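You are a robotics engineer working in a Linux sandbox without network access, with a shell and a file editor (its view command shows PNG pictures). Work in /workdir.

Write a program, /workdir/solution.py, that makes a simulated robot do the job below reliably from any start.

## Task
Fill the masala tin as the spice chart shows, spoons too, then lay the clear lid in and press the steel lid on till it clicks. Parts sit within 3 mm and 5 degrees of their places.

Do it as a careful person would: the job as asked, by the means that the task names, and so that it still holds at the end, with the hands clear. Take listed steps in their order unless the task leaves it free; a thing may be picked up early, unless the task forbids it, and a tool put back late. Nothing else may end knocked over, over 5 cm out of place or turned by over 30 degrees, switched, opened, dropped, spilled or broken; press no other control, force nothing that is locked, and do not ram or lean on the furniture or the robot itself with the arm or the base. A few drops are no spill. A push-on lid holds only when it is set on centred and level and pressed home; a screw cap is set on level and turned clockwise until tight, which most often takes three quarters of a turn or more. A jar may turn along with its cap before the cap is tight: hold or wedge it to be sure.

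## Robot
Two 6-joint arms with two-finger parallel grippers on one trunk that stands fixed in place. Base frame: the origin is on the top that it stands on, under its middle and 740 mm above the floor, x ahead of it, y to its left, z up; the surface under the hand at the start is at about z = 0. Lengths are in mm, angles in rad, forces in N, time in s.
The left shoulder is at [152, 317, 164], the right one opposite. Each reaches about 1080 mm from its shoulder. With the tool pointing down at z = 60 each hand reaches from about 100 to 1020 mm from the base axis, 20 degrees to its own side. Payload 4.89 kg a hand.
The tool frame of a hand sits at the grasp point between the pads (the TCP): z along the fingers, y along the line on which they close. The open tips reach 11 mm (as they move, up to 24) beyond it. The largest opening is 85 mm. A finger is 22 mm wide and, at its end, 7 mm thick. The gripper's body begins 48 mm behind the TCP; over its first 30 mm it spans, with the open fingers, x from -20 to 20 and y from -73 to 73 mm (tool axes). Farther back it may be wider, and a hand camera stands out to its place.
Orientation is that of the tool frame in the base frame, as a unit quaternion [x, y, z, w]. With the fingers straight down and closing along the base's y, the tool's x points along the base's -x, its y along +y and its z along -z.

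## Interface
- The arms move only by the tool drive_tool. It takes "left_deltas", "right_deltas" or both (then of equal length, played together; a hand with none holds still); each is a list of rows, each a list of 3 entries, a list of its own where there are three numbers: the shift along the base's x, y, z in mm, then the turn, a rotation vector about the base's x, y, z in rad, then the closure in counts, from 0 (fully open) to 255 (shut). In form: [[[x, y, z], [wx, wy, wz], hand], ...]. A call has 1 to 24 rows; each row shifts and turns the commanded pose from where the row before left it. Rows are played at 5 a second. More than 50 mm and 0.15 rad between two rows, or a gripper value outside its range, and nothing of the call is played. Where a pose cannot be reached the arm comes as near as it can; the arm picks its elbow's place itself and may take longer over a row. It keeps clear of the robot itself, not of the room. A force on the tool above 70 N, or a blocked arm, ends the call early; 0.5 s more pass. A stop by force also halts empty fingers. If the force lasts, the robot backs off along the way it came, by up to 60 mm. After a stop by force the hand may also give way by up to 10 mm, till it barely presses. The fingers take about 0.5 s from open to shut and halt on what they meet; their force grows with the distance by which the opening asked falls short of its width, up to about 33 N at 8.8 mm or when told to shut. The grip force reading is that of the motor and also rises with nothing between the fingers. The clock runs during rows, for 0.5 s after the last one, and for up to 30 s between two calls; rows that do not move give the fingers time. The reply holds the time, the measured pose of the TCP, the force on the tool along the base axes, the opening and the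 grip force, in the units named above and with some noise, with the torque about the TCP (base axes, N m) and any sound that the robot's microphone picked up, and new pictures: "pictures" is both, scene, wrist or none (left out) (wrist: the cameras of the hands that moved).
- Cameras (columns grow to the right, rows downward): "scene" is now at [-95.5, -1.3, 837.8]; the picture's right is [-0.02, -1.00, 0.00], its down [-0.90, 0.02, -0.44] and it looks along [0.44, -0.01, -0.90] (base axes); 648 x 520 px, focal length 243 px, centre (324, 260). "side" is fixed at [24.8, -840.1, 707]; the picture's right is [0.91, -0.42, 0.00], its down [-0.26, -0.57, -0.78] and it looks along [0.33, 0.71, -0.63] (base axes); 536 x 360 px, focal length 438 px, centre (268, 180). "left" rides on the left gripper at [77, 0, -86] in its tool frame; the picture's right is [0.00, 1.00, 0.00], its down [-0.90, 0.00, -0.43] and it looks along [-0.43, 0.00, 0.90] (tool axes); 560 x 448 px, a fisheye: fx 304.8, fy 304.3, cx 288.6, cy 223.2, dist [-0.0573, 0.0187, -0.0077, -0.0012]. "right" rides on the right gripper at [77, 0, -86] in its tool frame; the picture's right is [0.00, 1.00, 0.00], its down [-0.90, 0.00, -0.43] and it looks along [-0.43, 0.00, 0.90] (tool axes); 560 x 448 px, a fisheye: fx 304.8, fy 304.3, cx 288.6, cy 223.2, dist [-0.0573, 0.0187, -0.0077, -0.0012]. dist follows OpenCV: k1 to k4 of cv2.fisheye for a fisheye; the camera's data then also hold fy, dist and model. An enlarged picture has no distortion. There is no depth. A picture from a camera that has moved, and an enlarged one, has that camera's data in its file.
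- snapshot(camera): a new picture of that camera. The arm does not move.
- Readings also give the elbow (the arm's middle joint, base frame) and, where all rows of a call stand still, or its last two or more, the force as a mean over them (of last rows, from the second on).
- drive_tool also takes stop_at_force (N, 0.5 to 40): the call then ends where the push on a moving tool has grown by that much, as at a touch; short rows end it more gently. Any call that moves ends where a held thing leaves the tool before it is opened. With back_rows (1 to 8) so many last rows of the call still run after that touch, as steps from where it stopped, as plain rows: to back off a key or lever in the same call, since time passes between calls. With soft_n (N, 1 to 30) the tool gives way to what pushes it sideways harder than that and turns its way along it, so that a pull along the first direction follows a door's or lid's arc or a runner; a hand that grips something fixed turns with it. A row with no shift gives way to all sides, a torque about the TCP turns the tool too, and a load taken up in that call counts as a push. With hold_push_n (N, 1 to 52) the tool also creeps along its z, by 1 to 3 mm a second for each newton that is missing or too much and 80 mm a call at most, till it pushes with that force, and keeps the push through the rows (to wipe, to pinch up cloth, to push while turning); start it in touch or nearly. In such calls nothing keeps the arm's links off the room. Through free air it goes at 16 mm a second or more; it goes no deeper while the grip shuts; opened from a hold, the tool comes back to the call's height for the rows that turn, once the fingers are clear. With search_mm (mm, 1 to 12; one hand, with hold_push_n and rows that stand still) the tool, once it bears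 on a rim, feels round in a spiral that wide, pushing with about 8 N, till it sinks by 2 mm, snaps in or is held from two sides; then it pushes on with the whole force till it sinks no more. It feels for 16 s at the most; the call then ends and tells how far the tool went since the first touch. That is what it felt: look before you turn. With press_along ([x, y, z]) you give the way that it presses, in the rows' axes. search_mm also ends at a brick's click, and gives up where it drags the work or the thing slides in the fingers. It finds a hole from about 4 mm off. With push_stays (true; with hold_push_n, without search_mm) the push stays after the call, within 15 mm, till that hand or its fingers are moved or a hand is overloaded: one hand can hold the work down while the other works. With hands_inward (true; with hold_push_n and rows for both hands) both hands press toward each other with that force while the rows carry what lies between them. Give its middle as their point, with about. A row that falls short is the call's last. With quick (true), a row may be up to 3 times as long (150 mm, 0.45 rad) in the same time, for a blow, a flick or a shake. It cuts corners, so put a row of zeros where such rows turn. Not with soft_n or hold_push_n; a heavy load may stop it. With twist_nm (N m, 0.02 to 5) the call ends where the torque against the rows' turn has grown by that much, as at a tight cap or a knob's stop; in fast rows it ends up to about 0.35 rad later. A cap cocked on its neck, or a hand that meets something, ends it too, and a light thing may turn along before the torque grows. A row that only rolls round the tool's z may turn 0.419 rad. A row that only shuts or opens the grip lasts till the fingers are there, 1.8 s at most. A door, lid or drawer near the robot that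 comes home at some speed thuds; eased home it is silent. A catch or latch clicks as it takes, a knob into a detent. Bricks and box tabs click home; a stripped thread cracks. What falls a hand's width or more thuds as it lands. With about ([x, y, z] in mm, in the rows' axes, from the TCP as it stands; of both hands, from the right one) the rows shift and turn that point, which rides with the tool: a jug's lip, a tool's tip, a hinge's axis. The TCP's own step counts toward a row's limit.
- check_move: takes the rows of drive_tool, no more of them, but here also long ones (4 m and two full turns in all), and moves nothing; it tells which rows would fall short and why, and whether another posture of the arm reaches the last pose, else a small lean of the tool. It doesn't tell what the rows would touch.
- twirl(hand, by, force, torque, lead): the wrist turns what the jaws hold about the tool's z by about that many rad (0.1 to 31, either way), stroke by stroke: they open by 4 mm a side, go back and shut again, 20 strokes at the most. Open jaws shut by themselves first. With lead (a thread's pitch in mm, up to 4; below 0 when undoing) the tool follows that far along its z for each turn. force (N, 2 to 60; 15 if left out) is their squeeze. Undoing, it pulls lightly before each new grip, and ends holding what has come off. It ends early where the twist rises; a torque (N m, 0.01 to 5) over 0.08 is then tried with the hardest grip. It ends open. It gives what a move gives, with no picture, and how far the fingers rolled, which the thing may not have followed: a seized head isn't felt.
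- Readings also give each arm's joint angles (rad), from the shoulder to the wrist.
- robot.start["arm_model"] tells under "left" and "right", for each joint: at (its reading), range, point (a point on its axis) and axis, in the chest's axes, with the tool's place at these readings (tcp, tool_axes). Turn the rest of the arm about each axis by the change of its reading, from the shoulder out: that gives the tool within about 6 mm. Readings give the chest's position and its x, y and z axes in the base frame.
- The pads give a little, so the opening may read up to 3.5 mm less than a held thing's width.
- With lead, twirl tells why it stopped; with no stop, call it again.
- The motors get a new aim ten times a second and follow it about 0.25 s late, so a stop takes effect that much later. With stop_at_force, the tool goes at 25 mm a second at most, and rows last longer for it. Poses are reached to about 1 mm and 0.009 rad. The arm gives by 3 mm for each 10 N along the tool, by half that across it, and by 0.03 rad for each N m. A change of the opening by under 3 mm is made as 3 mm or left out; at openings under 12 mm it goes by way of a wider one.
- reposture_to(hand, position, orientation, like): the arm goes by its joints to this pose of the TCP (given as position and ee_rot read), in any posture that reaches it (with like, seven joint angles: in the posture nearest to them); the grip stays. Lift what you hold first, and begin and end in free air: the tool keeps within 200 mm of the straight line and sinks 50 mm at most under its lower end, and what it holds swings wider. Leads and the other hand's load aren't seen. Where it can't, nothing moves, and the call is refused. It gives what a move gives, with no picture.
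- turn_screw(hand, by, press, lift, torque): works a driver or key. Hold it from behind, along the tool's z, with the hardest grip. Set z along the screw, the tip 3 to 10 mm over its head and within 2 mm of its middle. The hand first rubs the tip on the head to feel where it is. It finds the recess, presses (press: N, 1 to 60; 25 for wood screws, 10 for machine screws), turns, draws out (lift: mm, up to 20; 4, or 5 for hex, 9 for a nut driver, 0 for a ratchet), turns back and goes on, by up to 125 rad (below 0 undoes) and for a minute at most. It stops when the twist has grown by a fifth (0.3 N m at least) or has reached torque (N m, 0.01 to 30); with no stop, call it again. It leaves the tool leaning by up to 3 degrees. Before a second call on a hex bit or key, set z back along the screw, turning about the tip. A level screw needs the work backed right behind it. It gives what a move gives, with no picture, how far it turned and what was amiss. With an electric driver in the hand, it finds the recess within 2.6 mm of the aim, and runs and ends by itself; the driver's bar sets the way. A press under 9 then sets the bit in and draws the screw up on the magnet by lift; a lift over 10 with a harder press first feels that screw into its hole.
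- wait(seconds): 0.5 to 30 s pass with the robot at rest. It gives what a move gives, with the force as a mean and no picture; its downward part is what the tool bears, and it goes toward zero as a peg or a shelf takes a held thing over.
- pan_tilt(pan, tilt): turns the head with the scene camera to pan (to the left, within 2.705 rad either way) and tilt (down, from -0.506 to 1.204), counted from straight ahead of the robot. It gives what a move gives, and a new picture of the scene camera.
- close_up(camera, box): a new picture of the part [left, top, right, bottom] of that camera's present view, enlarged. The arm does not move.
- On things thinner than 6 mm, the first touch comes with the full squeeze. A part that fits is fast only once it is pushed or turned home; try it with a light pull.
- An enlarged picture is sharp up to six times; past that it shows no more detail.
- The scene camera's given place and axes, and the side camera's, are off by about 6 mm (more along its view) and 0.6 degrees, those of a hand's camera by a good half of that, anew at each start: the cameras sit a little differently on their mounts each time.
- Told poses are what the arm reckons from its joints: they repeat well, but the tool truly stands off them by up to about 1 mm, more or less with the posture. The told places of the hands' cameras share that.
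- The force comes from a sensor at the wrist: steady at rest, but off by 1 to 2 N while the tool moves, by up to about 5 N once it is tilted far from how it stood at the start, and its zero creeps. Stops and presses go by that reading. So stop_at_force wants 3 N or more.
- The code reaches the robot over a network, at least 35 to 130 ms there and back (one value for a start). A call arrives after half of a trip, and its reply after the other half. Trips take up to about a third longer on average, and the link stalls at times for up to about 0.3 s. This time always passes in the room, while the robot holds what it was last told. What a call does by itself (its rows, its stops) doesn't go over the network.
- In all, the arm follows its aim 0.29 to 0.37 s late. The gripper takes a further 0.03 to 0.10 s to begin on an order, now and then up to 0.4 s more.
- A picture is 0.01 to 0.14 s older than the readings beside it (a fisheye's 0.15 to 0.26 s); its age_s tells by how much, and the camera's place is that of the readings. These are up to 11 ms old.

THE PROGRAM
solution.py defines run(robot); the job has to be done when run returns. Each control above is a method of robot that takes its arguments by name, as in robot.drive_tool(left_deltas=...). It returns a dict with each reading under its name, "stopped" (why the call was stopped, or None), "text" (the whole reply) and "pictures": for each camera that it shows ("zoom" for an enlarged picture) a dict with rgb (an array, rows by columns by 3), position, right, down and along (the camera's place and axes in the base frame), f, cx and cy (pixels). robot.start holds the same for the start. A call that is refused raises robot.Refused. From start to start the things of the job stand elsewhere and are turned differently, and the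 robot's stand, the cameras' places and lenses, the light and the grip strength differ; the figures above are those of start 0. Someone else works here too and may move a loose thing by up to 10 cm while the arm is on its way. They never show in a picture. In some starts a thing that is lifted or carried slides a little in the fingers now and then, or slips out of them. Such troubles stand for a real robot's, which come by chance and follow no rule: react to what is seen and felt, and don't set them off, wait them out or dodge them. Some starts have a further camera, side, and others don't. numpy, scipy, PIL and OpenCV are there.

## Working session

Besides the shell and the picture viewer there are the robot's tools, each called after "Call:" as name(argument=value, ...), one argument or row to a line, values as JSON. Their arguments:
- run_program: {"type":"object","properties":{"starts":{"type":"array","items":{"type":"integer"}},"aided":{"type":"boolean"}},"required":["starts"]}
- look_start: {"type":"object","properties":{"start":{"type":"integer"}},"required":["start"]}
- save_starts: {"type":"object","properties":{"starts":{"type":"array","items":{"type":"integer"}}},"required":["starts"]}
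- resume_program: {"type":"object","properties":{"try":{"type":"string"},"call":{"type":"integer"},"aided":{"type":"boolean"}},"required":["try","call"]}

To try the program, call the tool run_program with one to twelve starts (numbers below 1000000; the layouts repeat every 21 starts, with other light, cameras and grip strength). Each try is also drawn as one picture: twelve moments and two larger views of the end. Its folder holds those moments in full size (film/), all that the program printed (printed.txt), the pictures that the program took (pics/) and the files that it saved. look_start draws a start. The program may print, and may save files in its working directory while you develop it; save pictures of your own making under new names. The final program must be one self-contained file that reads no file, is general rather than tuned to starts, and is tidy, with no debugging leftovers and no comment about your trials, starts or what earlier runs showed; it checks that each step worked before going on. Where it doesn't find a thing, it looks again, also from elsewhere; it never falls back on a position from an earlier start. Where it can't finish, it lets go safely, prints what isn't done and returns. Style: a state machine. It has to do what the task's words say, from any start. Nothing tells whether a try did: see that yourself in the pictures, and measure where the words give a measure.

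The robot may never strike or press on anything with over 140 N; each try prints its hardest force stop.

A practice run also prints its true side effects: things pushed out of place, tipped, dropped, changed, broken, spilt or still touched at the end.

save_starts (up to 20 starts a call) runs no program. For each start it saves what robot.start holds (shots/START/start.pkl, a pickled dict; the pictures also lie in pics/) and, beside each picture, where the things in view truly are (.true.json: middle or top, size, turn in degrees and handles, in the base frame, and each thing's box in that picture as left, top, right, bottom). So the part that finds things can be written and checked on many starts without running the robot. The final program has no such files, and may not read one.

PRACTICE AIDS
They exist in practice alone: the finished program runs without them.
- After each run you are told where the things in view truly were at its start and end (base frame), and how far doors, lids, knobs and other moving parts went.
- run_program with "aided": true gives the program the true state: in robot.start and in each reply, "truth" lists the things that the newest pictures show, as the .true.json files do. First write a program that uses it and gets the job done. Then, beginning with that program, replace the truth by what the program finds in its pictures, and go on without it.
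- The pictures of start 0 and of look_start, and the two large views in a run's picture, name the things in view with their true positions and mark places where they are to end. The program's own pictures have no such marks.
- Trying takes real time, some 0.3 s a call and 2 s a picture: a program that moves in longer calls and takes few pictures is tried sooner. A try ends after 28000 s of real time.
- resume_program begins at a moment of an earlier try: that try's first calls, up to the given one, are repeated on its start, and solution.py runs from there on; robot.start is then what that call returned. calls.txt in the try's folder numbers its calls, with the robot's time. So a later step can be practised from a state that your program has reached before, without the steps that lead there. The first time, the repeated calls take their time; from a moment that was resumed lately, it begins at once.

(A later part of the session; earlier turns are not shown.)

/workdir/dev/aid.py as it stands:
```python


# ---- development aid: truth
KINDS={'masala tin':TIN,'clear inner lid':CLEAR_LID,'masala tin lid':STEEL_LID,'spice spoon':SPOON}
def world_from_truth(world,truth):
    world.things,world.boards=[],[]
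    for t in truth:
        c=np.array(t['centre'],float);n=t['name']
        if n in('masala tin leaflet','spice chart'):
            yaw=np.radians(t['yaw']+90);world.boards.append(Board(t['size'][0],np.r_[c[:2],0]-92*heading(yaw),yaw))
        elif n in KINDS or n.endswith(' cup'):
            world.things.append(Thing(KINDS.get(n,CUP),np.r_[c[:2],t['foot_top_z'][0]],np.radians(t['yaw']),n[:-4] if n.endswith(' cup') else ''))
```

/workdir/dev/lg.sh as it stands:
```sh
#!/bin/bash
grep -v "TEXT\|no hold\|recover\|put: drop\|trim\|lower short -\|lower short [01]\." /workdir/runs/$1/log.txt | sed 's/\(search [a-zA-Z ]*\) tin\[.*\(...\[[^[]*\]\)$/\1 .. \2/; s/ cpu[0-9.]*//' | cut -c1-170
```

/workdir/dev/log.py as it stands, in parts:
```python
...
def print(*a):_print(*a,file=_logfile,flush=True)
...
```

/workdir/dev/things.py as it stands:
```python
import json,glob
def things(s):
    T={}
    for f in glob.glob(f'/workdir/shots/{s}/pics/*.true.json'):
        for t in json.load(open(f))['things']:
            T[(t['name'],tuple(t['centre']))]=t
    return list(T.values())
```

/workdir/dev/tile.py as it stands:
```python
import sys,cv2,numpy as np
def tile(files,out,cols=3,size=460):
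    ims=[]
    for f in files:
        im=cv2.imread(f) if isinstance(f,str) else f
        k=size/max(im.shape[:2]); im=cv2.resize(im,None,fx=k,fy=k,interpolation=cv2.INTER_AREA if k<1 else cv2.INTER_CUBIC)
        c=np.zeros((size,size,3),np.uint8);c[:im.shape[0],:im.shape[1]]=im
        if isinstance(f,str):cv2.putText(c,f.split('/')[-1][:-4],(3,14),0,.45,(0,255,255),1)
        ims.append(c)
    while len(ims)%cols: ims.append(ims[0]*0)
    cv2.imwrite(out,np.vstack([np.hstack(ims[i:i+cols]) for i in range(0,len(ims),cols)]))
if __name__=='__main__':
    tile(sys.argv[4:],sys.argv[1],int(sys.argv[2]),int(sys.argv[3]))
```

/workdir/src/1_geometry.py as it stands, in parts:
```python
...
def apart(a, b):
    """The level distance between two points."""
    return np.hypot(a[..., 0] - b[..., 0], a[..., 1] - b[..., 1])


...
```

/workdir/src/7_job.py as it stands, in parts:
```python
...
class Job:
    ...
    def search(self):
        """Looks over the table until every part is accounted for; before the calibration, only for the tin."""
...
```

Call:
run_program(
  starts=[47,48,49,50,51,52,53,54,55,56,57,58],
  aided=true,
)

```text
start 47: the program ran to its end; ended at 755 s after 518 calls; force stops 0; side effects: none; picture: runs/051_start47/film.png
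truly, at the start (base frame, mm): masala tin middle [290.0, -43.0, 33.0], turned -86.0 degrees; salt cup middle [156.0, -217.0, 20.0], turned -146.0 degrees; turmeric cup middle [483.0, -340.0, 20.0], turned 111.0 degrees; mustard cup middle [95.0, -78.0, 20.0], turned 0.0 degrees; coriander cup middle [278.0, 169.0, 20.0], turned 123.0 degrees; chilli cup middle [481.0, 276.0, 20.0], turned -88.0 degrees; cardamom cup middle [373.0, -224.0, 20.0], turned -79.0 degrees; cumin cup middle [486.0, -172.0, 20.0], turned 144.0 degrees; spice spoon middle [442.0, -40.0, 5.0], turned 99.0 degrees; spice spoon middle [450.0, 212.0, 5.0], turned -5.0 degrees; clear inner lid middle [290.0, 344.0, 9.0], turned 65.0 degrees; masala tin lid middle [296.0, -487.0, 18.0], turned -7.0 degrees; masala tin leaflet middle [640.0, 212.0, 133.0], turned -89.0 degrees; spice chart middle [650.0, -177.0, 133.0], turned -91.0 degrees
truly, at the end (base frame, mm): masala tin middle [291.0, -41.0, 33.0], turned -86.0 degrees; salt cup middle [290.0, -41.0, 24.0], turned 144.0 degrees; turmeric cup middle [230.0, -41.0, 24.0], turned 106.0 degrees; mustard cup middle [260.0, -94.0, 24.0], turned -51.0 degrees; coriander cup middle [321.0, -93.0, 24.0], turned 102.0 degrees; chilli cup middle [351.0, -41.0, 24.0], turned -26.0 degrees; cardamom cup middle [319.0, 10.0, 24.0], turned -105.0 degrees; cumin cup middle [260.0, 11.0, 24.0], turned -127.0 degrees; spice spoon middle [351.0, -42.0, 33.0], turned -89.0 degrees; spice spoon middle [230.0, -40.0, 33.0], turned -89.0 degrees; clear inner lid middle [290.0, -41.0, 53.0], turned -47.0 degrees; masala tin lid middle [291.0, -41.0, 72.0], turned 85.0 degrees
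JUDGE salt 1.0 ring [0.6 0.6 1.1 0.6 0.6 2.5] yaw 0.3 spoons [(1.4, 1, 33.0), (1.4, 1, 33.0)] lids [(1.0, 53.0), (0.0, 72.0)] tilts []
closed True troubles ['stopped in row 14 (right hand): the held thing left the tool; the comm', 'stopped in row 20 (left hand): the held thing left the tool; the comma', 'stopped in row 6 (right hand): the held thing left the tool; the comma'] tries salt cup:ap5pu2 chilli cup:ap2pu2 cardamom cup:ap2pu2 turmeric spoon:ap2pu2

start 48: the program ran to its end; ended at 566 s after 409 calls; force stops 0; side effects: none; picture: runs/051_start48/film.png
truly, at the start (base frame, mm): masala tin middle [331.0, -83.0, 33.0], turned -83.0 degrees; salt cup middle [544.0, -323.0, 20.0], turned 146.0 degrees; turmeric cup middle [173.0, -221.0, 20.0], turned -150.0 degrees; mustard cup middle [513.0, 75.0, 20.0], turned -97.0 degrees; coriander cup middle [499.0, -58.0, 20.0], turned -69.0 degrees; chilli cup middle [283.0, 96.0, 20.0], turned -71.0 degrees; cardamom cup middle [395.0, -272.0, 20.0], turned 29.0 degrees; cumin cup middle [509.0, -178.0, 20.0], turned -173.0 degrees; spice spoon middle [390.0, 257.0, 5.0], turned -92.0 degrees; spice spoon middle [380.0, 67.0, 5.0], turned -85.0 degrees; clear inner lid middle [255.0, 258.0, 9.0], turned -88.0 degrees; masala tin lid middle [369.0, -473.0, 18.0], turned 20.0 degrees; spice chart middle [721.0, -186.0, 133.0], turned -81.0 degrees; masala tin leaflet middle [650.0, 195.0, 133.0], turned -82.0 degrees
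truly, at the end (base frame, mm): masala tin middle [333.0, -83.0, 33.0], turned -82.0 degrees; salt cup middle [333.0, -83.0, 24.0], turned -178.0 degrees; turmeric cup middle [273.0, -92.0, 24.0], turned 169.0 degrees; mustard cup middle [311.0, -140.0, 24.0], turned -176.0 degrees; coriander cup middle [369.0, -130.0, 24.0], turned -137.0 degrees; chilli cup middle [392.0, -74.0, 24.0], turned -3.0 degrees; cardamom cup middle [355.0, -26.0, 24.0], turned 71.0 degrees; cumin cup middle [294.0, -36.0, 24.0], turned 109.0 degrees; spice spoon middle [273.0, -91.0, 33.0], turned -81.0 degrees; spice spoon middle [392.0, -73.0, 33.0], turned -81.0 degrees; clear inner lid middle [332.0, -84.0, 53.0], turned -130.0 degrees; masala tin lid middle [333.0, -83.0, 72.0], turned 90.0 degrees
JUDGE salt 0.0 ring [0.8 1.8 0.6 0.2 1.2 0.6] yaw 8.7 spoons [(1.2, 0, 33.0), (1.2, 0, 33.0)] lids [(1.4, 53.0), (0.0, 72.0)] tilts []
closed True troubles [] tries coriander cup:ap1pu1nu1 chilli cup:ap1pu1nu1 chilli spoon:ap1pu1nu1

start 49: the program ran to its end; ended at 668 s after 468 calls; force stops 0; side effects: none; picture: runs/051_start49/film.png
truly, at the start (base frame, mm): masala tin middle [299.0, 49.0, 33.0], turned -95.0 degrees; salt cup middle [401.0, -116.0, 20.0], turned 27.0 degrees; turmeric cup middle [130.0, -31.0, 20.0], turned -118.0 degrees; mustard cup middle [441.0, 328.0, 20.0], turned 73.0 degrees; coriander cup middle [345.0, 292.0, 20.0], turned 177.0 degrees; chilli cup middle [490.0, 4.0, 20.0], turned -156.0 degrees; cardamom cup middle [203.0, 281.0, 20.0], turned -121.0 degrees; cumin cup middle [442.0, -280.0, 20.0], turned 46.0 degrees; spice spoon middle [446.0, 88.0, 5.0], turned -114.0 degrees; spice spoon middle [428.0, 429.0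, 5.0], turned -91.0 degrees; clear inner lid middle [261.0, 479.0, 9.0], turned -119.0 degrees; masala tin lid middle [193.0, -239.0, 18.0], turned 21.0 degrees; masala tin leaflet middle [660.0, 272.0, 133.0], turned -96.0 degrees; spice chart middle [639.0, -151.0, 133.0], turned -95.0 degrees
truly, at the end (base frame, mm): masala tin middle [299.0, 49.0, 33.0], turned -95.0 degrees; salt cup middle [299.0, 49.0, 24.0], turned 52.0 degrees; turmeric cup middle [239.0, 54.0, 24.0], turned -98.0 degrees; mustard cup middle [266.0, -1.0, 24.0], turned 114.0 degrees; coriander cup middle [326.0, -6.0, 24.0], turned 128.0 degrees; chilli cup middle [360.0, 44.0, 24.0], turned 63.0 degrees; cardamom cup middle [333.0, 100.0, 24.0], turned -102.0 degrees; cumin cup middle [273.0, 104.0, 24.0], turned 146.0 degrees; spice spoon middle [360.0, 46.0, 33.0], turned -94.0 degrees; spice spoon middle [238.0, 55.0, 33.0], turned -94.0 degrees; clear inner lid middle [299.0, 49.0, 53.0], turned 164.0 degrees; masala tin lid middle [299.0, 49.0, 72.0], turned 37.0 degrees
JUDGE salt 0.0 ring [0.9 0.8 1.  0.7 0.6 1. ] yaw -4.2 spoons [(1.6, 0, 33.0), (1.7, 0, 33.0)] lids [(0.0, 53.0), (0.0, 72.0)] tilts []
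closed True troubles [] tries salt cup:ap2pu1nu1 cardamom cup:ap2pu1nu1 chilli spoon:ap1pu1nu1 turmeric spoon:ap1pu1nu1

start 50: the program ran to its end; ended at 696 s after 478 calls; force stops 0; side effects: none; picture: runs/051_start50/film.png
truly, at the start (base frame, mm): masala tin middle [266.0, 82.0, 33.0], turned -105.0 degrees; salt cup middle [385.0, -144.0, 20.0], turned 12.0 degrees; turmeric cup middle [103.0, 158.0, 20.0], turned -51.0 degrees; mustard cup middle [404.0, 278.0, 20.0], turned -102.0 degrees; coriander cup middle [442.0, 159.0, 20.0], turned 14.0 degrees; chilli cup middle [131.0, 291.0, 20.0], turned -55.0 degrees; cardamom cup middle [442.0, 38.0, 20.0], turned -109.0 degrees; cumin cup middle [293.0, -82.0, 20.0], turned 179.0 degrees; spice spoon middle [433.0, -35.0, 5.0], turned -47.0 degrees; spice spoon middle [510.0, 403.0, 5.0], turned -122.0 degrees; clear inner lid middle [362.0, 490.0, 9.0], turned -61.0 degrees; masala tin lid middle [46.0, -204.0, 18.0], turned -10.0 degrees; spice chart middle [567.0, -133.0, 133.0], turned -102.0 degrees; masala tin leaflet middle [678.0, 250.0, 133.0], turned -106.0 degrees
truly, at the end (base frame, mm): masala tin middle [267.0, 81.0, 33.0], turned -104.0 degrees; salt cup middle [267.0, 81.0, 24.0], turned 71.0 degrees; turmeric cup middle [208.0, 95.0, 24.0], turned -13.0 degrees; mustard cup middle [225.0, 36.0, 24.0], turned -62.0 degrees; coriander cup middle [285.0, 24.0, 24.0], turned -24.0 degrees; chilli cup middle [326.0, 67.0, 24.0], turned -6.0 degrees; cardamom cup middle [308.0, 126.0, 24.0], turned 161.0 degrees; cumin cup middle [249.0, 139.0, 24.0], turned -146.0 degrees; spice spoon middle [326.0, 68.0, 33.0], turned -103.0 degrees; spice spoon middle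 [208.0, 94.0, 33.0], turned -105.0 degrees; clear inner lid middle [266.0, 80.0, 53.0], turned -139.0 degrees; masala tin lid middle [267.0, 81.0, 72.0], turned 10.0 degrees
JUDGE salt 0.0 ring [0.5 0.8 1.1 0.5 0.3 0.7] yaw -12.9 spoons [(0.5, 0, 33.0), (0.5, -2, 33.0)] lids [(1.4, 53.0), (0.0, 72.0)] tilts []
closed True troubles [] tries salt cup:ap3pu2 mustard cup:ap1pu1nu1 turmeric cup:ap2pu2nu1 chilli cup:ap2pu1nu1 chilli spoon:ap1pu1nu1

start 51: the program ran to its end; ended at 616 s after 454 calls; force stops 0; side effects: none; picture: runs/051_start51/film.png
truly, at the start (base frame, mm): masala tin middle [276.0, 108.0, 33.0], turned -92.0 degrees; salt cup middle [432.0, -108.0, 20.0], turned 103.0 degrees; turmeric cup middle [101.0, 4.0, 20.0], turned 42.0 degrees; mustard cup middle [346.0, 258.0, 20.0], turned -136.0 degrees; coriander cup middle [432.0, 86.0, 20.0], turned -45.0 degrees; chilli cup middle [150.0, 269.0, 20.0], turned -124.0 degrees; cardamom cup middle [255.0, -62.0, 20.0], turned -117.0 degrees; cumin cup middle [420.0, -10.0, 20.0], turned 112.0 degrees; spice spoon middle [427.0, 210.0, 5.0], turned 100.0 degrees; spice spoon middle [434.0, 426.0, 5.0], turned -16.0 degrees; clear inner lid middle [254.0, 419.0, 9.0], turned 93.0 degrees; masala tin lid middle [154.0, -241.0, 18.0], turned 94.0 degrees; spice chart middle [596.0, -30.0, 133.0], turned -97.0 degrees; masala tin leaflet middle [642.0, 368.0, 133.0], turned -89.0 degrees
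truly, at the end (base frame, mm): masala tin middle [276.0, 108.0, 33.0], turned -92.0 degrees; salt cup middle [277.0, 109.0, 24.0], turned 124.0 degrees; turmeric cup middle [215.0, 108.0, 24.0], turned -146.0 degrees; mustard cup middle [246.0, 56.0, 24.0], turned -108.0 degrees; coriander cup middle [307.0, 55.0, 24.0], turned -50.0 degrees; chilli cup middle [337.0, 108.0, 24.0], turned -33.0 degrees; cardamom cup middle [307.0, 161.0, 24.0], turned -125.0 degrees; cumin cup middle [246.0, 161.0, 24.0], turned 73.0 degrees; spice spoon middle [337.0, 109.0, 33.0], turned -90.0 degrees; spice spoon middle [215.0, 109.0, 33.0], turned -90.0 degrees; clear inner lid middle [277.0, 108.0, 53.0], turned 34.0 degrees; masala tin lid middle [276.0, 108.0, 72.0], turned 113.0 degrees; masala tin leaflet middle [642.0, 368.0, 133.0], turned -89.0 degrees
JUDGE salt 1.4 ring [0.5 1.  0.5 0.5 0.6 0.9] yaw -0.1 spoons [(1.2, 0, 33.0), (1.0, 0, 33.0)] lids [(1.0, 53.0), (0.0, 72.0)] tilts []
closed True troubles [] tries cardamom cup:ap2pu1nu1

start 52: the program ran to its end; ended at 642 s after 416 calls; force stops 0; side effects: none; picture: runs/051_start52/film.png
truly, at the start (base frame, mm): masala tin middle [294.0, 186.0, 33.0], turned -94.0 degrees; salt cup middle [451.0, -55.0, 20.0], turned -132.0 degrees; turmeric cup middle [211.0, 24.0, 20.0], turned -84.0 degrees; mustard cup middle [30.0, 263.0, 20.0], turned -58.0 degrees; coriander cup middle [132.0, 142.0, 20.0], turned -78.0 degrees; chilli cup middle [375.0, 339.0, 20.0], turned -152.0 degrees; cardamom cup middle [475.0, 235.0, 20.0], turned -153.0 degrees; cumin cup middle [325.0, 13.0, 20.0], turned 77.0 degrees; spice spoon middle [153.0, 323.0, 5.0], turned -175.0 degrees; spice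 spoon middle [457.0, 431.0, 5.0], turned -117.0 degrees; clear inner lid middle [297.0, 555.0, 9.0], turned 82.0 degrees; masala tin lid middle [180.0, -216.0, 18.0], turned -155.0 degrees; spice chart middle [619.0, -42.0, 133.0], turned -93.0 degrees; masala tin leaflet middle [655.0, 418.0, 133.0], turned -92.0 degrees
truly, at the end (base frame, mm): masala tin middle [295.0, 186.0, 33.0], turned -94.0 degrees; salt cup middle [296.0, 185.0, 24.0], turned -141.0 degrees; turmeric cup middle [235.0, 188.0, 24.0], turned -49.0 degrees; mustard cup middle [262.0, 134.0, 24.0], turned 130.0 degrees; coriander cup middle [323.0, 132.0, 24.0], turned -96.0 degrees; chilli cup middle [356.0, 183.0, 24.0], turned -150.0 degrees; cardamom cup middle [327.0, 236.0, 24.0], turned -108.0 degrees; cumin cup middle [268.0, 239.0, 24.0], turned 44.0 degrees; spice spoon middle [355.0, 183.0, 33.0], turned -93.0 degrees; spice spoon middle [235.0, 189.0, 33.0], turned -93.0 degrees; clear inner lid middle [295.0, 186.0, 53.0], turned 1.0 degrees; masala tin lid middle [295.0, 186.0, 72.0], turned -168.0 degrees; masala tin leaflet middle [655.0, 418.0, 133.0], turned -92.0 degrees
JUDGE salt 1.4 ring [0.6 0.3 1.1 0.8 1.1 1.1] yaw -2.6 spoons [(0.5, 0, 33.0), (0.5, 0, 33.0)] lids [(0.0, 53.0), (0.0, 72.0)] tilts []
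closed True troubles [] tries mustard cup:ap3pu1 turmeric spoon:ap1pu1nu1

start 53: the program ran to its end; ended at 599 s after 403 calls; force stops 0; side effects: none; picture: runs/051_start53/film.png
truly, at the start (base frame, mm): masala tin middle [207.0, 93.0, 33.0], turned -125.0 degrees; salt cup middle [72.0, -249.0, 20.0], turned 15.0 degrees; turmeric cup middle [-17.0, 147.0, 20.0], turned -14.0 degrees; mustard cup middle [547.0, 282.0, 20.0], turned -37.0 degrees; coriander cup middle [462.0, 132.0, 20.0], turned -126.0 degrees; chilli cup middle [351.0, 202.0, 20.0], turned 130.0 degrees; cardamom cup middle [174.0, -133.0, 20.0], turned -160.0 degrees; cumin cup middle [378.0, 82.0, 20.0], turned -129.0 degrees; spice spoon middle [44.0, 223.0, 5.0], turned -168.0 degrees; spice spoon middle [474.0, 353.0, 5.0], turned 161.0 degrees; clear inner lid middle [252.0, 396.0, 9.0], turned -43.0 degrees; masala tin lid middle [-94.0, -188.0, 18.0], turned -131.0 degrees; masala tin leaflet middle [659.0, 90.0, 133.0], turned -124.0 degrees; spice chart middle [400.0, -255.0, 133.0], turned -118.0 degrees
truly, at the end (base frame, mm): masala tin middle [209.0, 93.0, 33.0], turned -125.0 degrees; salt cup middle [209.0, 93.0, 24.0], turned 114.0 degrees; turmeric cup middle [158.0, 125.0, 24.0], turned 15.0 degrees; mustard cup middle [156.0, 65.0, 24.0], turned 177.0 degrees; coriander cup middle [207.0, 33.0, 24.0], turned 179.0 degrees; chilli cup middle [260.0, 61.0, 24.0], turned 129.0 degrees; cardamom cup middle [262.0, 121.0, 24.0], turned 163.0 degrees; cumin cup middle [212.0, 153.0, 24.0], turned 155.0 degrees; spice spoon middle [260.0, 61.0, 33.0], turned -122.0 degrees; spice spoon middle [157.0, 125.0, 33.0], turned -122.0 degrees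; clear inner lid middle [208.0, 93.0, 53.0], turned -96.0 degrees; masala tin lid middle [209.0, 93.0, 72.0], turned -167.0 degrees; spice chart middle [400.0, -255.0, 133.0], turned -118.0 degrees
JUDGE salt 0.0 ring [0.3 0.6 0.6 0.3 0.8 0.6] yaw -32.2 spoons [(0.3, 0, 33.0), (0.9, 0, 33.0)] lids [(1.0, 53.0), (0.0, 72.0)] tilts []
closed True troubles [] tries salt cup:ap3pu1 turmeric cup:ap1pu1nu1

start 54: the program ran to its end; ended at 1003 s after 674 calls; force stops 0; side effects: none; picture: runs/051_start54/film.png
truly, at the start (base frame, mm): masala tin middle [264.0, 148.0, 33.0], turned -87.0 degrees; salt cup middle [358.0, -104.0, 20.0], turned 36.0 degrees; turmeric cup middle [125.0, -10.0, 20.0], turned 77.0 degrees; mustard cup middle [261.0, 375.0, 20.0], turned -180.0 degrees; coriander cup middle [85.0, 159.0, 20.0], turned 111.0 degrees; chilli cup middle [58.0, 283.0, 20.0], turned 78.0 degrees; cardamom cup middle [345.0, -7.0, 20.0], turned 107.0 degrees; cumin cup middle [431.0, 9.0, 20.0], turned 81.0 degrees; spice spoon middle [431.0, 253.0, 5.0], turned 22.0 degrees; spice spoon middle [420.0, 182.0, 5.0], turned 34.0 degrees; clear inner lid middle [301.0, 569.0, 9.0], turned 146.0 degrees; masala tin lid middle [162.0, -188.0, 18.0], turned 102.0 degrees; spice chart middle [609.0, 12.0, 133.0], turned -84.0 degrees; masala tin leaflet middle [566.0, 406.0, 133.0], turned -84.0 degrees
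truly, at the end (base frame, mm): masala tin middle [247.0, 202.0, 33.0], turned -87.0 degrees; salt cup middle [247.0, 201.0, 24.0], turned 90.0 degrees; turmeric cup middle [186.0, 194.0, 24.0], turned 120.0 degrees; mustard cup middle [224.0, 145.0, 24.0], turned -164.0 degrees; coriander cup middle [284.0, 153.0, 24.0], turned 100.0 degrees; chilli cup middle [307.0, 209.0, 24.0], turned 109.0 degrees; cardamom cup middle [269.0, 258.0, 24.0], turned 34.0 degrees; cumin cup middle [209.0, 251.0, 24.0], turned 13.0 degrees; spice spoon middle [186.0, 195.0, 33.0], turned -83.0 degrees; spice spoon middle [306.0, 211.0, 33.0], turned -82.0 degrees; clear inner lid middle [247.0, 202.0, 53.0], turned 65.0 degrees; masala tin lid middle [247.0, 202.0, 72.0], turned 163.0 degrees; masala tin leaflet middle [566.0, 406.0, 133.0], turned -84.0 degrees
JUDGE salt 1.0 ring [1.  1.1 1.1 1.  1.5 1.1] yaw 7.6 spoons [(1.4, -1, 33.0), (1.4, 0, 33.0)] lids [(0.0, 53.0), (0.0, 72.0)] tilts []
closed True troubles ['the tin did not stay in its place for the calibration', 'stopped in row 15 (left hand): the held thing left the tool; the comma', 'stopped in row 6 (left hand): the held thing left the tool; the comman', 'stopped in row 23 (left hand): the held thing left the tool; the comma'] tries salt cup:ap4pu2 turmeric cup:ap1pu1nu1 coriander cup:ap2pu2 chilli cup:ap2pu1nu1 cardamom cup:ap2pu2 chilli spoon:ap1pu1nu1 turmeric spoon:ap4pu2nu1

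start 55: the program ran to its end; ended at 630 s after 426 calls; force stops 0; side effects: none; picture: runs/051_start55/film.png
truly, at the start (base frame, mm): masala tin middle [317.0, -99.0, 33.0], turned -70.0 degrees; salt cup middle [134.0, -209.0, 20.0], turned 91.0 degrees; turmeric cup middle [498.0, -136.0, 20.0], turned 74.0 degrees; mustard cup middle [335.0, 93.0, 20.0], turned -73.0 degrees; coriander cup middle [128.0, -113.0, 20.0], turned -62.0 degrees; chilli cup middle [213.0, 56.0, 20.0], turned 106.0 degrees; cardamom cup middle [482.0, -239.0, 20.0], turned 12.0 degrees; cumin cup middle [456.0, 29.0, 20.0], turned 136.0 degrees; spice spoon middle [295.0, 172.0, 5.0], turned -31.0 degrees; spice spoon middle [412.0, 161.0, 5.0], turned 75.0 degrees; clear inner lid middle [59.0, 174.0, 9.0], turned -72.0 degrees; masala tin lid middle [388.0, -482.0, 18.0], turned 169.0 degrees; masala tin leaflet middle [579.0, 290.0, 133.0], turned -79.0 degrees; spice chart middle [687.0, -163.0, 133.0], turned -79.0 degrees
truly, at the end (base frame, mm): masala tin middle [319.0, -99.0, 33.0], turned -69.0 degrees; salt cup middle [319.0, -99.0, 24.0], turned 114.0 degrees; turmeric cup middle [261.0, -115.0, 24.0], turned 55.0 degrees; mustard cup middle [303.0, -157.0, 24.0], turned -136.0 degrees; coriander cup middle [362.0, -142.0, 24.0], turned -143.0 degrees; chilli cup middle [377.0, -85.0, 24.0], turned 180.0 degrees; cardamom cup middle [335.0, -40.0, 24.0], turned 22.0 degrees; cumin cup middle [276.0, -56.0, 24.0], turned 108.0 degrees; spice spoon middle [260.0, -113.0, 33.0], turned -75.0 degrees; spice spoon middle [377.0, -85.0, 33.0], turned -75.0 degrees; clear inner lid middle [318.0, -100.0, 53.0], turned -89.0 degrees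; masala tin lid middle [319.0, -99.0, 72.0], turned -127.0 degrees; masala tin leaflet middle [579.0, 290.0, 133.0], turned -79.0 degrees
JUDGE salt 0.0 ring [1.5 0.4 0.4 0.8 0.4 0.6] yaw 14.7 spoons [(1.5, 0, 33.0), (1.5, 0, 33.0)] lids [(1.4, 53.0), (0.0, 72.0)] tilts []
closed True troubles ['stopped in row 7 (right hand): the held thing left the tool; the comma'] tries salt cup:ap3pu1 cardamom cup:ap2pu2 turmeric spoon:ap1pu1nu1

start 56: the program ran to its end; ended at 546 s after 381 calls; force stops 0; side effects: none; picture: runs/051_start56/film.png
truly, at the start (base frame, mm): masala tin middle [321.0, 69.0, 33.0], turned -106.0 degrees; salt cup middle [108.0, -9.0, 20.0], turned 21.0 degrees; turmeric cup middle [119.0, 88.0, 20.0], turned 9.0 degrees; mustard cup middle [502.0, 284.0, 20.0], turned 155.0 degrees; coriander cup middle [267.0, 245.0, 20.0], turned -119.0 degrees; chilli cup middle [369.0, 252.0, 20.0], turned -98.0 degrees; cardamom cup middle [469.0, -43.0, 20.0], turned -67.0 degrees; cumin cup middle [484.0, 193.0, 20.0], turned 13.0 degrees; spice spoon middle [502.0, 86.0, 5.0], turned -23.0 degrees; spice spoon middle [539.0, 454.0, 5.0], turned 18.0 degrees; clear inner lid middle [366.0, 488.0, 9.0], turned -77.0 degrees; masala tin lid middle [140.0, -224.0, 18.0], turned -161.0 degrees; spice chart middle [605.0, -174.0, 133.0], turned -101.0 degrees; masala tin leaflet middle [699.0, 258.0, 133.0], turned -107.0 degrees
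truly, at the end (base frame, mm): masala tin middle [321.0, 70.0, 33.0], turned -106.0 degrees; salt cup middle [322.0, 70.0, 24.0], turned 33.0 degrees; turmeric cup middle [262.0, 82.0, 24.0], turned 52.0 degrees; mustard cup middle [281.0, 25.0, 24.0], turned 170.0 degrees; coriander cup middle [339.0, 11.0, 24.0], turned -167.0 degrees; chilli cup middle [380.0, 56.0, 24.0], turned -94.0 degrees; cardamom cup middle [361.0, 115.0, 24.0], turned -70.0 degrees; cumin cup middle [304.0, 127.0, 24.0], turned -61.0 degrees; spice spoon middle [380.0, 56.0, 33.0], turned -103.0 degrees; spice spoon middle [262.0, 84.0, 33.0], turned -102.0 degrees; clear inner lid middle [321.0, 69.0, 53.0], turned -152.0 degrees; masala tin lid middle [321.0, 70.0, 72.0], turned -145.0 degrees
JUDGE salt 1.0 ring [1.  1.4 0.9 1.  1.4 0.9] yaw -12.4 spoons [(1.0, -1, 33.0), (1.0, 0, 33.0)] lids [(1.0, 53.0), (0.0, 72.0)] tilts []
closed True troubles [] tries turmeric spoon:ap1pu1nu1

start 57: the program ran to its end; ended at 586 s after 414 calls; force stops 0; side effects: none; picture: runs/051_start57/film.png
truly, at the start (base frame, mm): masala tin middle [297.0, 133.0, 33.0], turned -92.0 degrees; salt cup middle [275.0, -23.0, 20.0], turned -76.0 degrees; turmeric cup middle [108.0, -35.0, 20.0], turned 40.0 degrees; mustard cup middle [178.0, 329.0, 20.0], turned -165.0 degrees; coriander cup middle [100.0, 215.0, 20.0], turned -78.0 degrees; chilli cup middle [438.0, 477.0, 20.0], turned 176.0 degrees; cardamom cup middle [457.0, 166.0, 20.0], turned -135.0 degrees; cumin cup middle [462.0, 6.0, 20.0], turned -64.0 degrees; spice spoon middle [273.0, 302.0, 5.0], turned 101.0 degrees; spice spoon middle [434.0, 330.0, 5.0], turned 159.0 degrees; clear inner lid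 middle [217.0, 477.0, 9.0], turned -3.0 degrees; masala tin lid middle [274.0, -267.0, 18.0], turned 109.0 degrees; spice chart middle [630.0, -72.0, 133.0], turned -84.0 degrees; masala tin leaflet middle [628.0, 333.0, 133.0], turned -92.0 degrees
truly, at the end (base frame, mm): masala tin middle [297.0, 134.0, 33.0], turned -92.0 degrees; salt cup middle [297.0, 135.0, 24.0], turned -67.0 degrees; turmeric cup middle [237.0, 133.0, 24.0], turned 98.0 degrees; mustard cup middle [267.0, 81.0, 24.0], turned -128.0 degrees; coriander cup middle [328.0, 82.0, 24.0], turned -49.0 degrees; chilli cup middle [358.0, 135.0, 24.0], turned 163.0 degrees; cardamom cup middle [327.0, 187.0, 24.0], turned -79.0 degrees; cumin cup middle [266.0, 186.0, 24.0], turned -108.0 degrees; spice spoon middle [358.0, 136.0, 33.0], turned -90.0 degrees; spice spoon middle [237.0, 133.0, 33.0], turned -90.0 degrees; clear inner lid middle [297.0, 133.0, 53.0], turned -55.0 degrees; masala tin lid middle [297.0, 134.0, 72.0], turned 157.0 degrees; masala tin leaflet middle [628.0, 333.0, 133.0], turned -92.0 degrees
JUDGE salt 1.0 ring [0.5 0.1 0.5 0.5 0.1 0.5] yaw 0.7 spoons [(1.3, -1, 33.0), (0.5, -1, 33.0)] lids [(1.0, 53.0), (0.0, 72.0)] tilts []
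closed True troubles [] tries turmeric cup:ap1pu1nu1

start 58: the program ran to its end; ended at 653 s after 477 calls; force stops 0; side effects: none; picture: runs/051_start58/film.png
truly, at the start (base frame, mm): masala tin middle [191.0, -105.0, 33.0], turned -79.0 degrees; salt cup middle [527.0, -421.0, 20.0], turned 83.0 degrees; turmeric cup middle [356.0, -34.0, 20.0], turned 160.0 degrees; mustard cup middle [372.0, 202.0, 20.0], turned 105.0 degrees; coriander cup middle [457.0, 14.0, 20.0], turned 160.0 degrees; chilli cup middle [101.0, 32.0, 20.0], turned -156.0 degrees; cardamom cup middle [418.0, -148.0, 20.0], turned 90.0 degrees; cumin cup middle [456.0, -288.0, 20.0], turned -32.0 degrees; spice spoon middle [319.0, 50.0, 5.0], turned 120.0 degrees; spice spoon middle [341.0, 124.0, 5.0], turned -161.0 degrees; clear inner lid middle [111.0, 218.0, 9.0], turned 97.0 degrees; masala tin lid middle [304.0, -522.0, 18.0], turned 61.0 degrees; spice chart middle [657.0, -250.0, 133.0], turned -82.0 degrees; masala tin leaflet middle [610.0, 154.0, 133.0], turned -75.0 degrees
truly, at the end (base frame, mm): masala tin middle [193.0, -105.0, 33.0], turned -78.0 degrees; salt cup middle [192.0, -105.0, 24.0], turned 149.0 degrees; turmeric cup middle [133.0, -118.0, 24.0], turned 119.0 degrees; mustard cup middle [173.0, -162.0, 24.0], turned 117.0 degrees; coriander cup middle [233.0, -151.0, 24.0], turned -88.0 degrees; chilli cup middle [251.0, -93.0, 24.0], turned -119.0 degrees; cardamom cup middle [213.0, -47.0, 24.0], turned 118.0 degrees; cumin cup middle [153.0, -60.0, 24.0], turned 85.0 degrees; spice spoon middle [251.0, -93.0, 33.0], turned -79.0 degrees; spice spoon middle [132.0, -118.0, 33.0], turned -79.0 degrees; clear inner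 lid middle [192.0, -106.0, 53.0], turned 73.0 degrees; masala tin lid middle [193.0, -105.0, 72.0], turned -117.0 degrees
JUDGE salt 1.0 ring [1.3 0.6 0.7 1.3 0.4 0.9] yaw 11.4 spoons [(1.3, 0, 33.0), (2.0, 0, 33.0)] lids [(1.4, 53.0), (0.0, 72.0)] tilts []
closed True troubles ['stopped in row 13 (right hand): the held thing left the tool; the comm'] tries salt cup:ap3pu1nu1 coriander cup:ap1pu1nu1 turmeric spoon:ap1pu1nu1 steel lid:ap4pu3pr1
```

```bash
cd /workdir/runs && for r in 03[6-9]_* 040_* 042_* 051_*; do [ -f $r/log.txt ] && grep -A1 "left the tool\|slipped out" $r/log.txt | grep forget | sed "s/^/$r /" | while read l; do echo "$l  tin $(grep -m1 -o 'calibrate None tin\[[^]]*\]' $r/log.txt | cut -c19-)"; done; done; cd ../dev; ./lg.sh 051_start58 | tail -22 | cut -c1-140
```

```text
[396] t558 approach steel lid right [ 303.6 -521.8   42.3  -54.     0. ] w29 a0 o64 direct True s46
[399] t561 inspect steel lid saltcu:1.2 mustcu:0.9 turmcu:1.0 coricu:1.1 chilcu:0.7 cumicu:0.4 cardcu:1.0 chilsp:1.2/-1.2deg turmsp:1.4/-0.8
[402] t567 approach steel lid right [ 303.1 -521.7   42.3  -54.     0. ] w29 a0 o64 direct True s46
[406] t573 grasp steel lid w 29.5 dF [-0.3 -0.1 -1.9]
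[411] t578 put steel lid 
put: stopped in row 13 (right hand): the held thing left the tool; the commanded pose is now the measured one
   forget steel lid [ 336.7 -300.9   63. ]
[415] t584 inspect steel lid saltcu:1.2 mustcu:0.9 turmcu:1.0 coricu:1.1 chilcu:0.7 cumicu:0.4 cardcu:1.0 chilsp:1.2/-1.2deg turmsp:1.4/-0.8
[420] t587 search steel lid .. ste[ 334. -340.]
[423] t591 approach steel lid right [ 332.9 -339.8   42.3  -12.     0. ] w29 a0 o64 direct True s49
[427] t598 grasp steel lid w 29.5 dF [-0.4  0.1 -2.8]
   hold False [2.1 3.5 0. ] w 29.5
[433] t605 put steel lid 
   lower short 11.7 above [ 0.1 -0.4] xy err [ 0.2 -0.6] F [ 0.1  0.5 -1.8]
[440] t613 set_aside steel lid 
[445] t616 approach steel lid right [ 320.  -331.6   42.3   -9.     0. ] w29 a0 o64 direct True s48
[449] t622 grasp steel lid w 30.1 dF [-0.6 -0.1 -2.8]
[453] t635 put steel lid 
[464] t638 inspect steel lid saltcu:1.2 mustcu:0.9 turmcu:1.0 coricu:1.1 chilcu:0.7 cumicu:0.4 cardcu:1.0 chilsp:1.2/-1.2deg turmsp:1.4/-0.8
[468] t648 press steel lid 
The tin is filled and closed.
[474] t652 finish steel lid 
```

```bash
cd /workdir/dev && cat > slips.py <<'E'
import glob,re,sys
from load import *
for p in sorted(glob.glob('../runs/0*')):
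    r=p.split('/')[-1]
    if r[:3] not in sys.argv[1:]:continue
    try:L=open(p+'/log.txt').read().split('\n')
    except:continue
    tin=None;pick=None;C=open(p+'/calls.txt').read().split('\n')
    for i,l in enumerate(L):
        m=re.search(r'tin\[([^]]*)\]',l)
        if m:tin=np.array(m[1].split(),float)
        m=re.search(r'approach.*\[([^]]*)\]',l)
        if m:pick=np.array(m[1].split(),float)
        if ('left the tool' in l or 'slipped out' in l) and 'TEXT' not in l:
            f=[x for x in L[i:i+4] if 'forget' in x]
            if f:
                pl=np.array(re.search(r'\[(.*)\]',f[0])[1].split(),float)
                print(r,l[:24],f[0][10:].split('[')[0],'z %.0f r %.0f from pick %.0f of %.0f'%(pl[2],apart(pl,tin),apart(pl,pick),apart(pick,tin)))
E
python3 slips.py 036 037 038 039 040 042 051
```

```text
038_start14 set_aside: stopped in ro clear lid  z 48 r 310 from pick 111 of 421
040_start23 put: stopped in row 13 ( salt cup  z 31 r 1 from pick 202 of 202
040_start23 put: stopped in row 18 ( spoon  z 64 r 236 from pick 337 of 453
040_start26 put: stopped in row 12 ( chilli cup  z 82 r 180 from pick 197 of 373
040_start27 put: stopped in row 13 ( spoon  z 81 r 117 from pick 229 of 337
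040_start27 put: stopped in row 6 (r steel lid  z 52 r 300 from pick 91 of 392
040_start30 put: stopped in row 6 (l clear lid  z 82 r 226 from pick 64 of 289
040_start32 grasp: stopped in row 4  clear lid  z 14 r 307 from pick 4 of 307
040_start32 grasp: stopped in row 4  clear lid  z 14 r 253 from pick 1 of 254
042_start37 put: stopped in row 11 ( salt cup  z 78 r 2 from pick 460 of 460
042_start37 put: stopped in row 18 ( mustard cup  z 86 r 85 from pick 305 of 357
042_start40 put: stopped in row 21 ( coriander cup  z 84 r 106 from pick 232 of 189
042_start43 put: stopped in row 16 ( mustard cup  z 73 r 159 from pick 256 of 390
042_start43 put: stopped in row 17 ( cardamom cup  z 87 r 201 from pick 271 of 171
042_start43 put: stopped in row 16 ( spoon  z 71 r 150 from pick 196 of 249
042_start46 put: stopped in row 11 ( chilli cup  z 43 r 172 from pick 65 of 208
042_start46 put: stopped in row 4 (r steel lid  z 47 r 296 from pick 73 of 368
051_start47 put: stopped in row 14 ( salt cup  z 80 r 43 from pick 158 of 181
051_start47 put: stopped in row 20 ( chilli cup  z 64 r 170 from pick 203 of 371
051_start47 put: stopped in row 6 (r cardamom cup  z 40 r 179 from pick 78 of 175
051_start54 put: stopped in row 15 ( coriander cup  z 82 r 110 from pick 193 of 167
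051_start54 put: stopped in row 6 (l cardamom cup  z 58 r 162 from pick 78 of 220
051_start54 put: stopped in row 23 ( spoon  z 72 r 133 from pick 287 of 202
051_start55 put: stopped in row 7 (r cardamom cup  z 48 r 158 from pick 115 of 196
051_start58 put: stopped in row 13 ( steel lid  z 63 r 244 from pick 223 of 431
```

```bash
cd /workdir && cp -r src /workdir/src_051 && cd dev && grep -n "CUP_MIDDLE\|CUP_FOOT\|middle_height\|TIPPED_RINGS\|\.fallen\|fallen()" ../src/*.py | cut -c1-170
```

```text
../src/2_world.py:25:CUP_FOOT, CUP_MIDDLE, TIPPED_RINGS = 27.0, CUP.height / 2 * UP, ((0, 35, 55),)
../src/2_world.py:35:def middle_height(tilt):
../src/2_world.py:37:    return CUP.height / 2 * np.abs(np.cos(tilt)) + CUP_FOOT * np.sin(tilt)
../src/2_world.py:72:        for inner, outer, top in TIPPED_RINGS if self.tilt else self.kind.rings:
../src/4a_vision.py:146:    return near and view.sees(thing.contour()[0]).mean() > (0.85 if thing.kind is SPOON and not thing.fallen else 0.55)
../src/4c_tipped.py:8:CUP_CIRCLES = np.array([radius * CUP_SPOKES + height * UP - CUP_MIDDLE  # its mouth, its foot and its spice
../src/4c_tipped.py:9:                        for radius, height in (CUP.rim, (CUP_FOOT, 0), (26.3, SPICE_TOP))])
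../src/4c_tipped.py:41:    middles[:, 2] = middle_height(tilts) + over * (TIN_FLOOR + random.uniform(-60, 62, count).clip(0))
../src/4c_tipped.py:63:    place, tilt, yaw = best[0, :3] - CUP_MIDDLE, length(best[0, 3:]), bearing(best[0, 3:]) - np.pi / 2
../src/6_grasp.py:91:            middle = Rotation.from_rotvec([0, swing, 0]).apply(self.offset + CUP_MIDDLE)
../src/6_grasp.py:92:            self.offset, self.pitch = middle - middle_height(thing.tilt - abs(swing)) * UP, self.pitch + swing
../src/7_job.py:90:        return [thing for thing in self.world.things if thing.fallen and thing.kind in (CUP, SPOON)]
../src/7_job.py:178:        if CUP in self.strayed and CUP in self.missing() and TIN not in self.missing() and not self.fallen():
../src/7_job.py:189:        self.strayed |= {other.kind for other in lost if other.place[2] > 0 or other.fallen or other.upset}
../src/7_job.py:236:                if self.fallen() or not self.missing():
../src/7_job.py:278:        if self.fallen():
../src/7_job.py:307:        thing, views = self.fallen()[0], []
../src/7_job.py:437:        thing.fallen, self.hold = thing.upset, None
```

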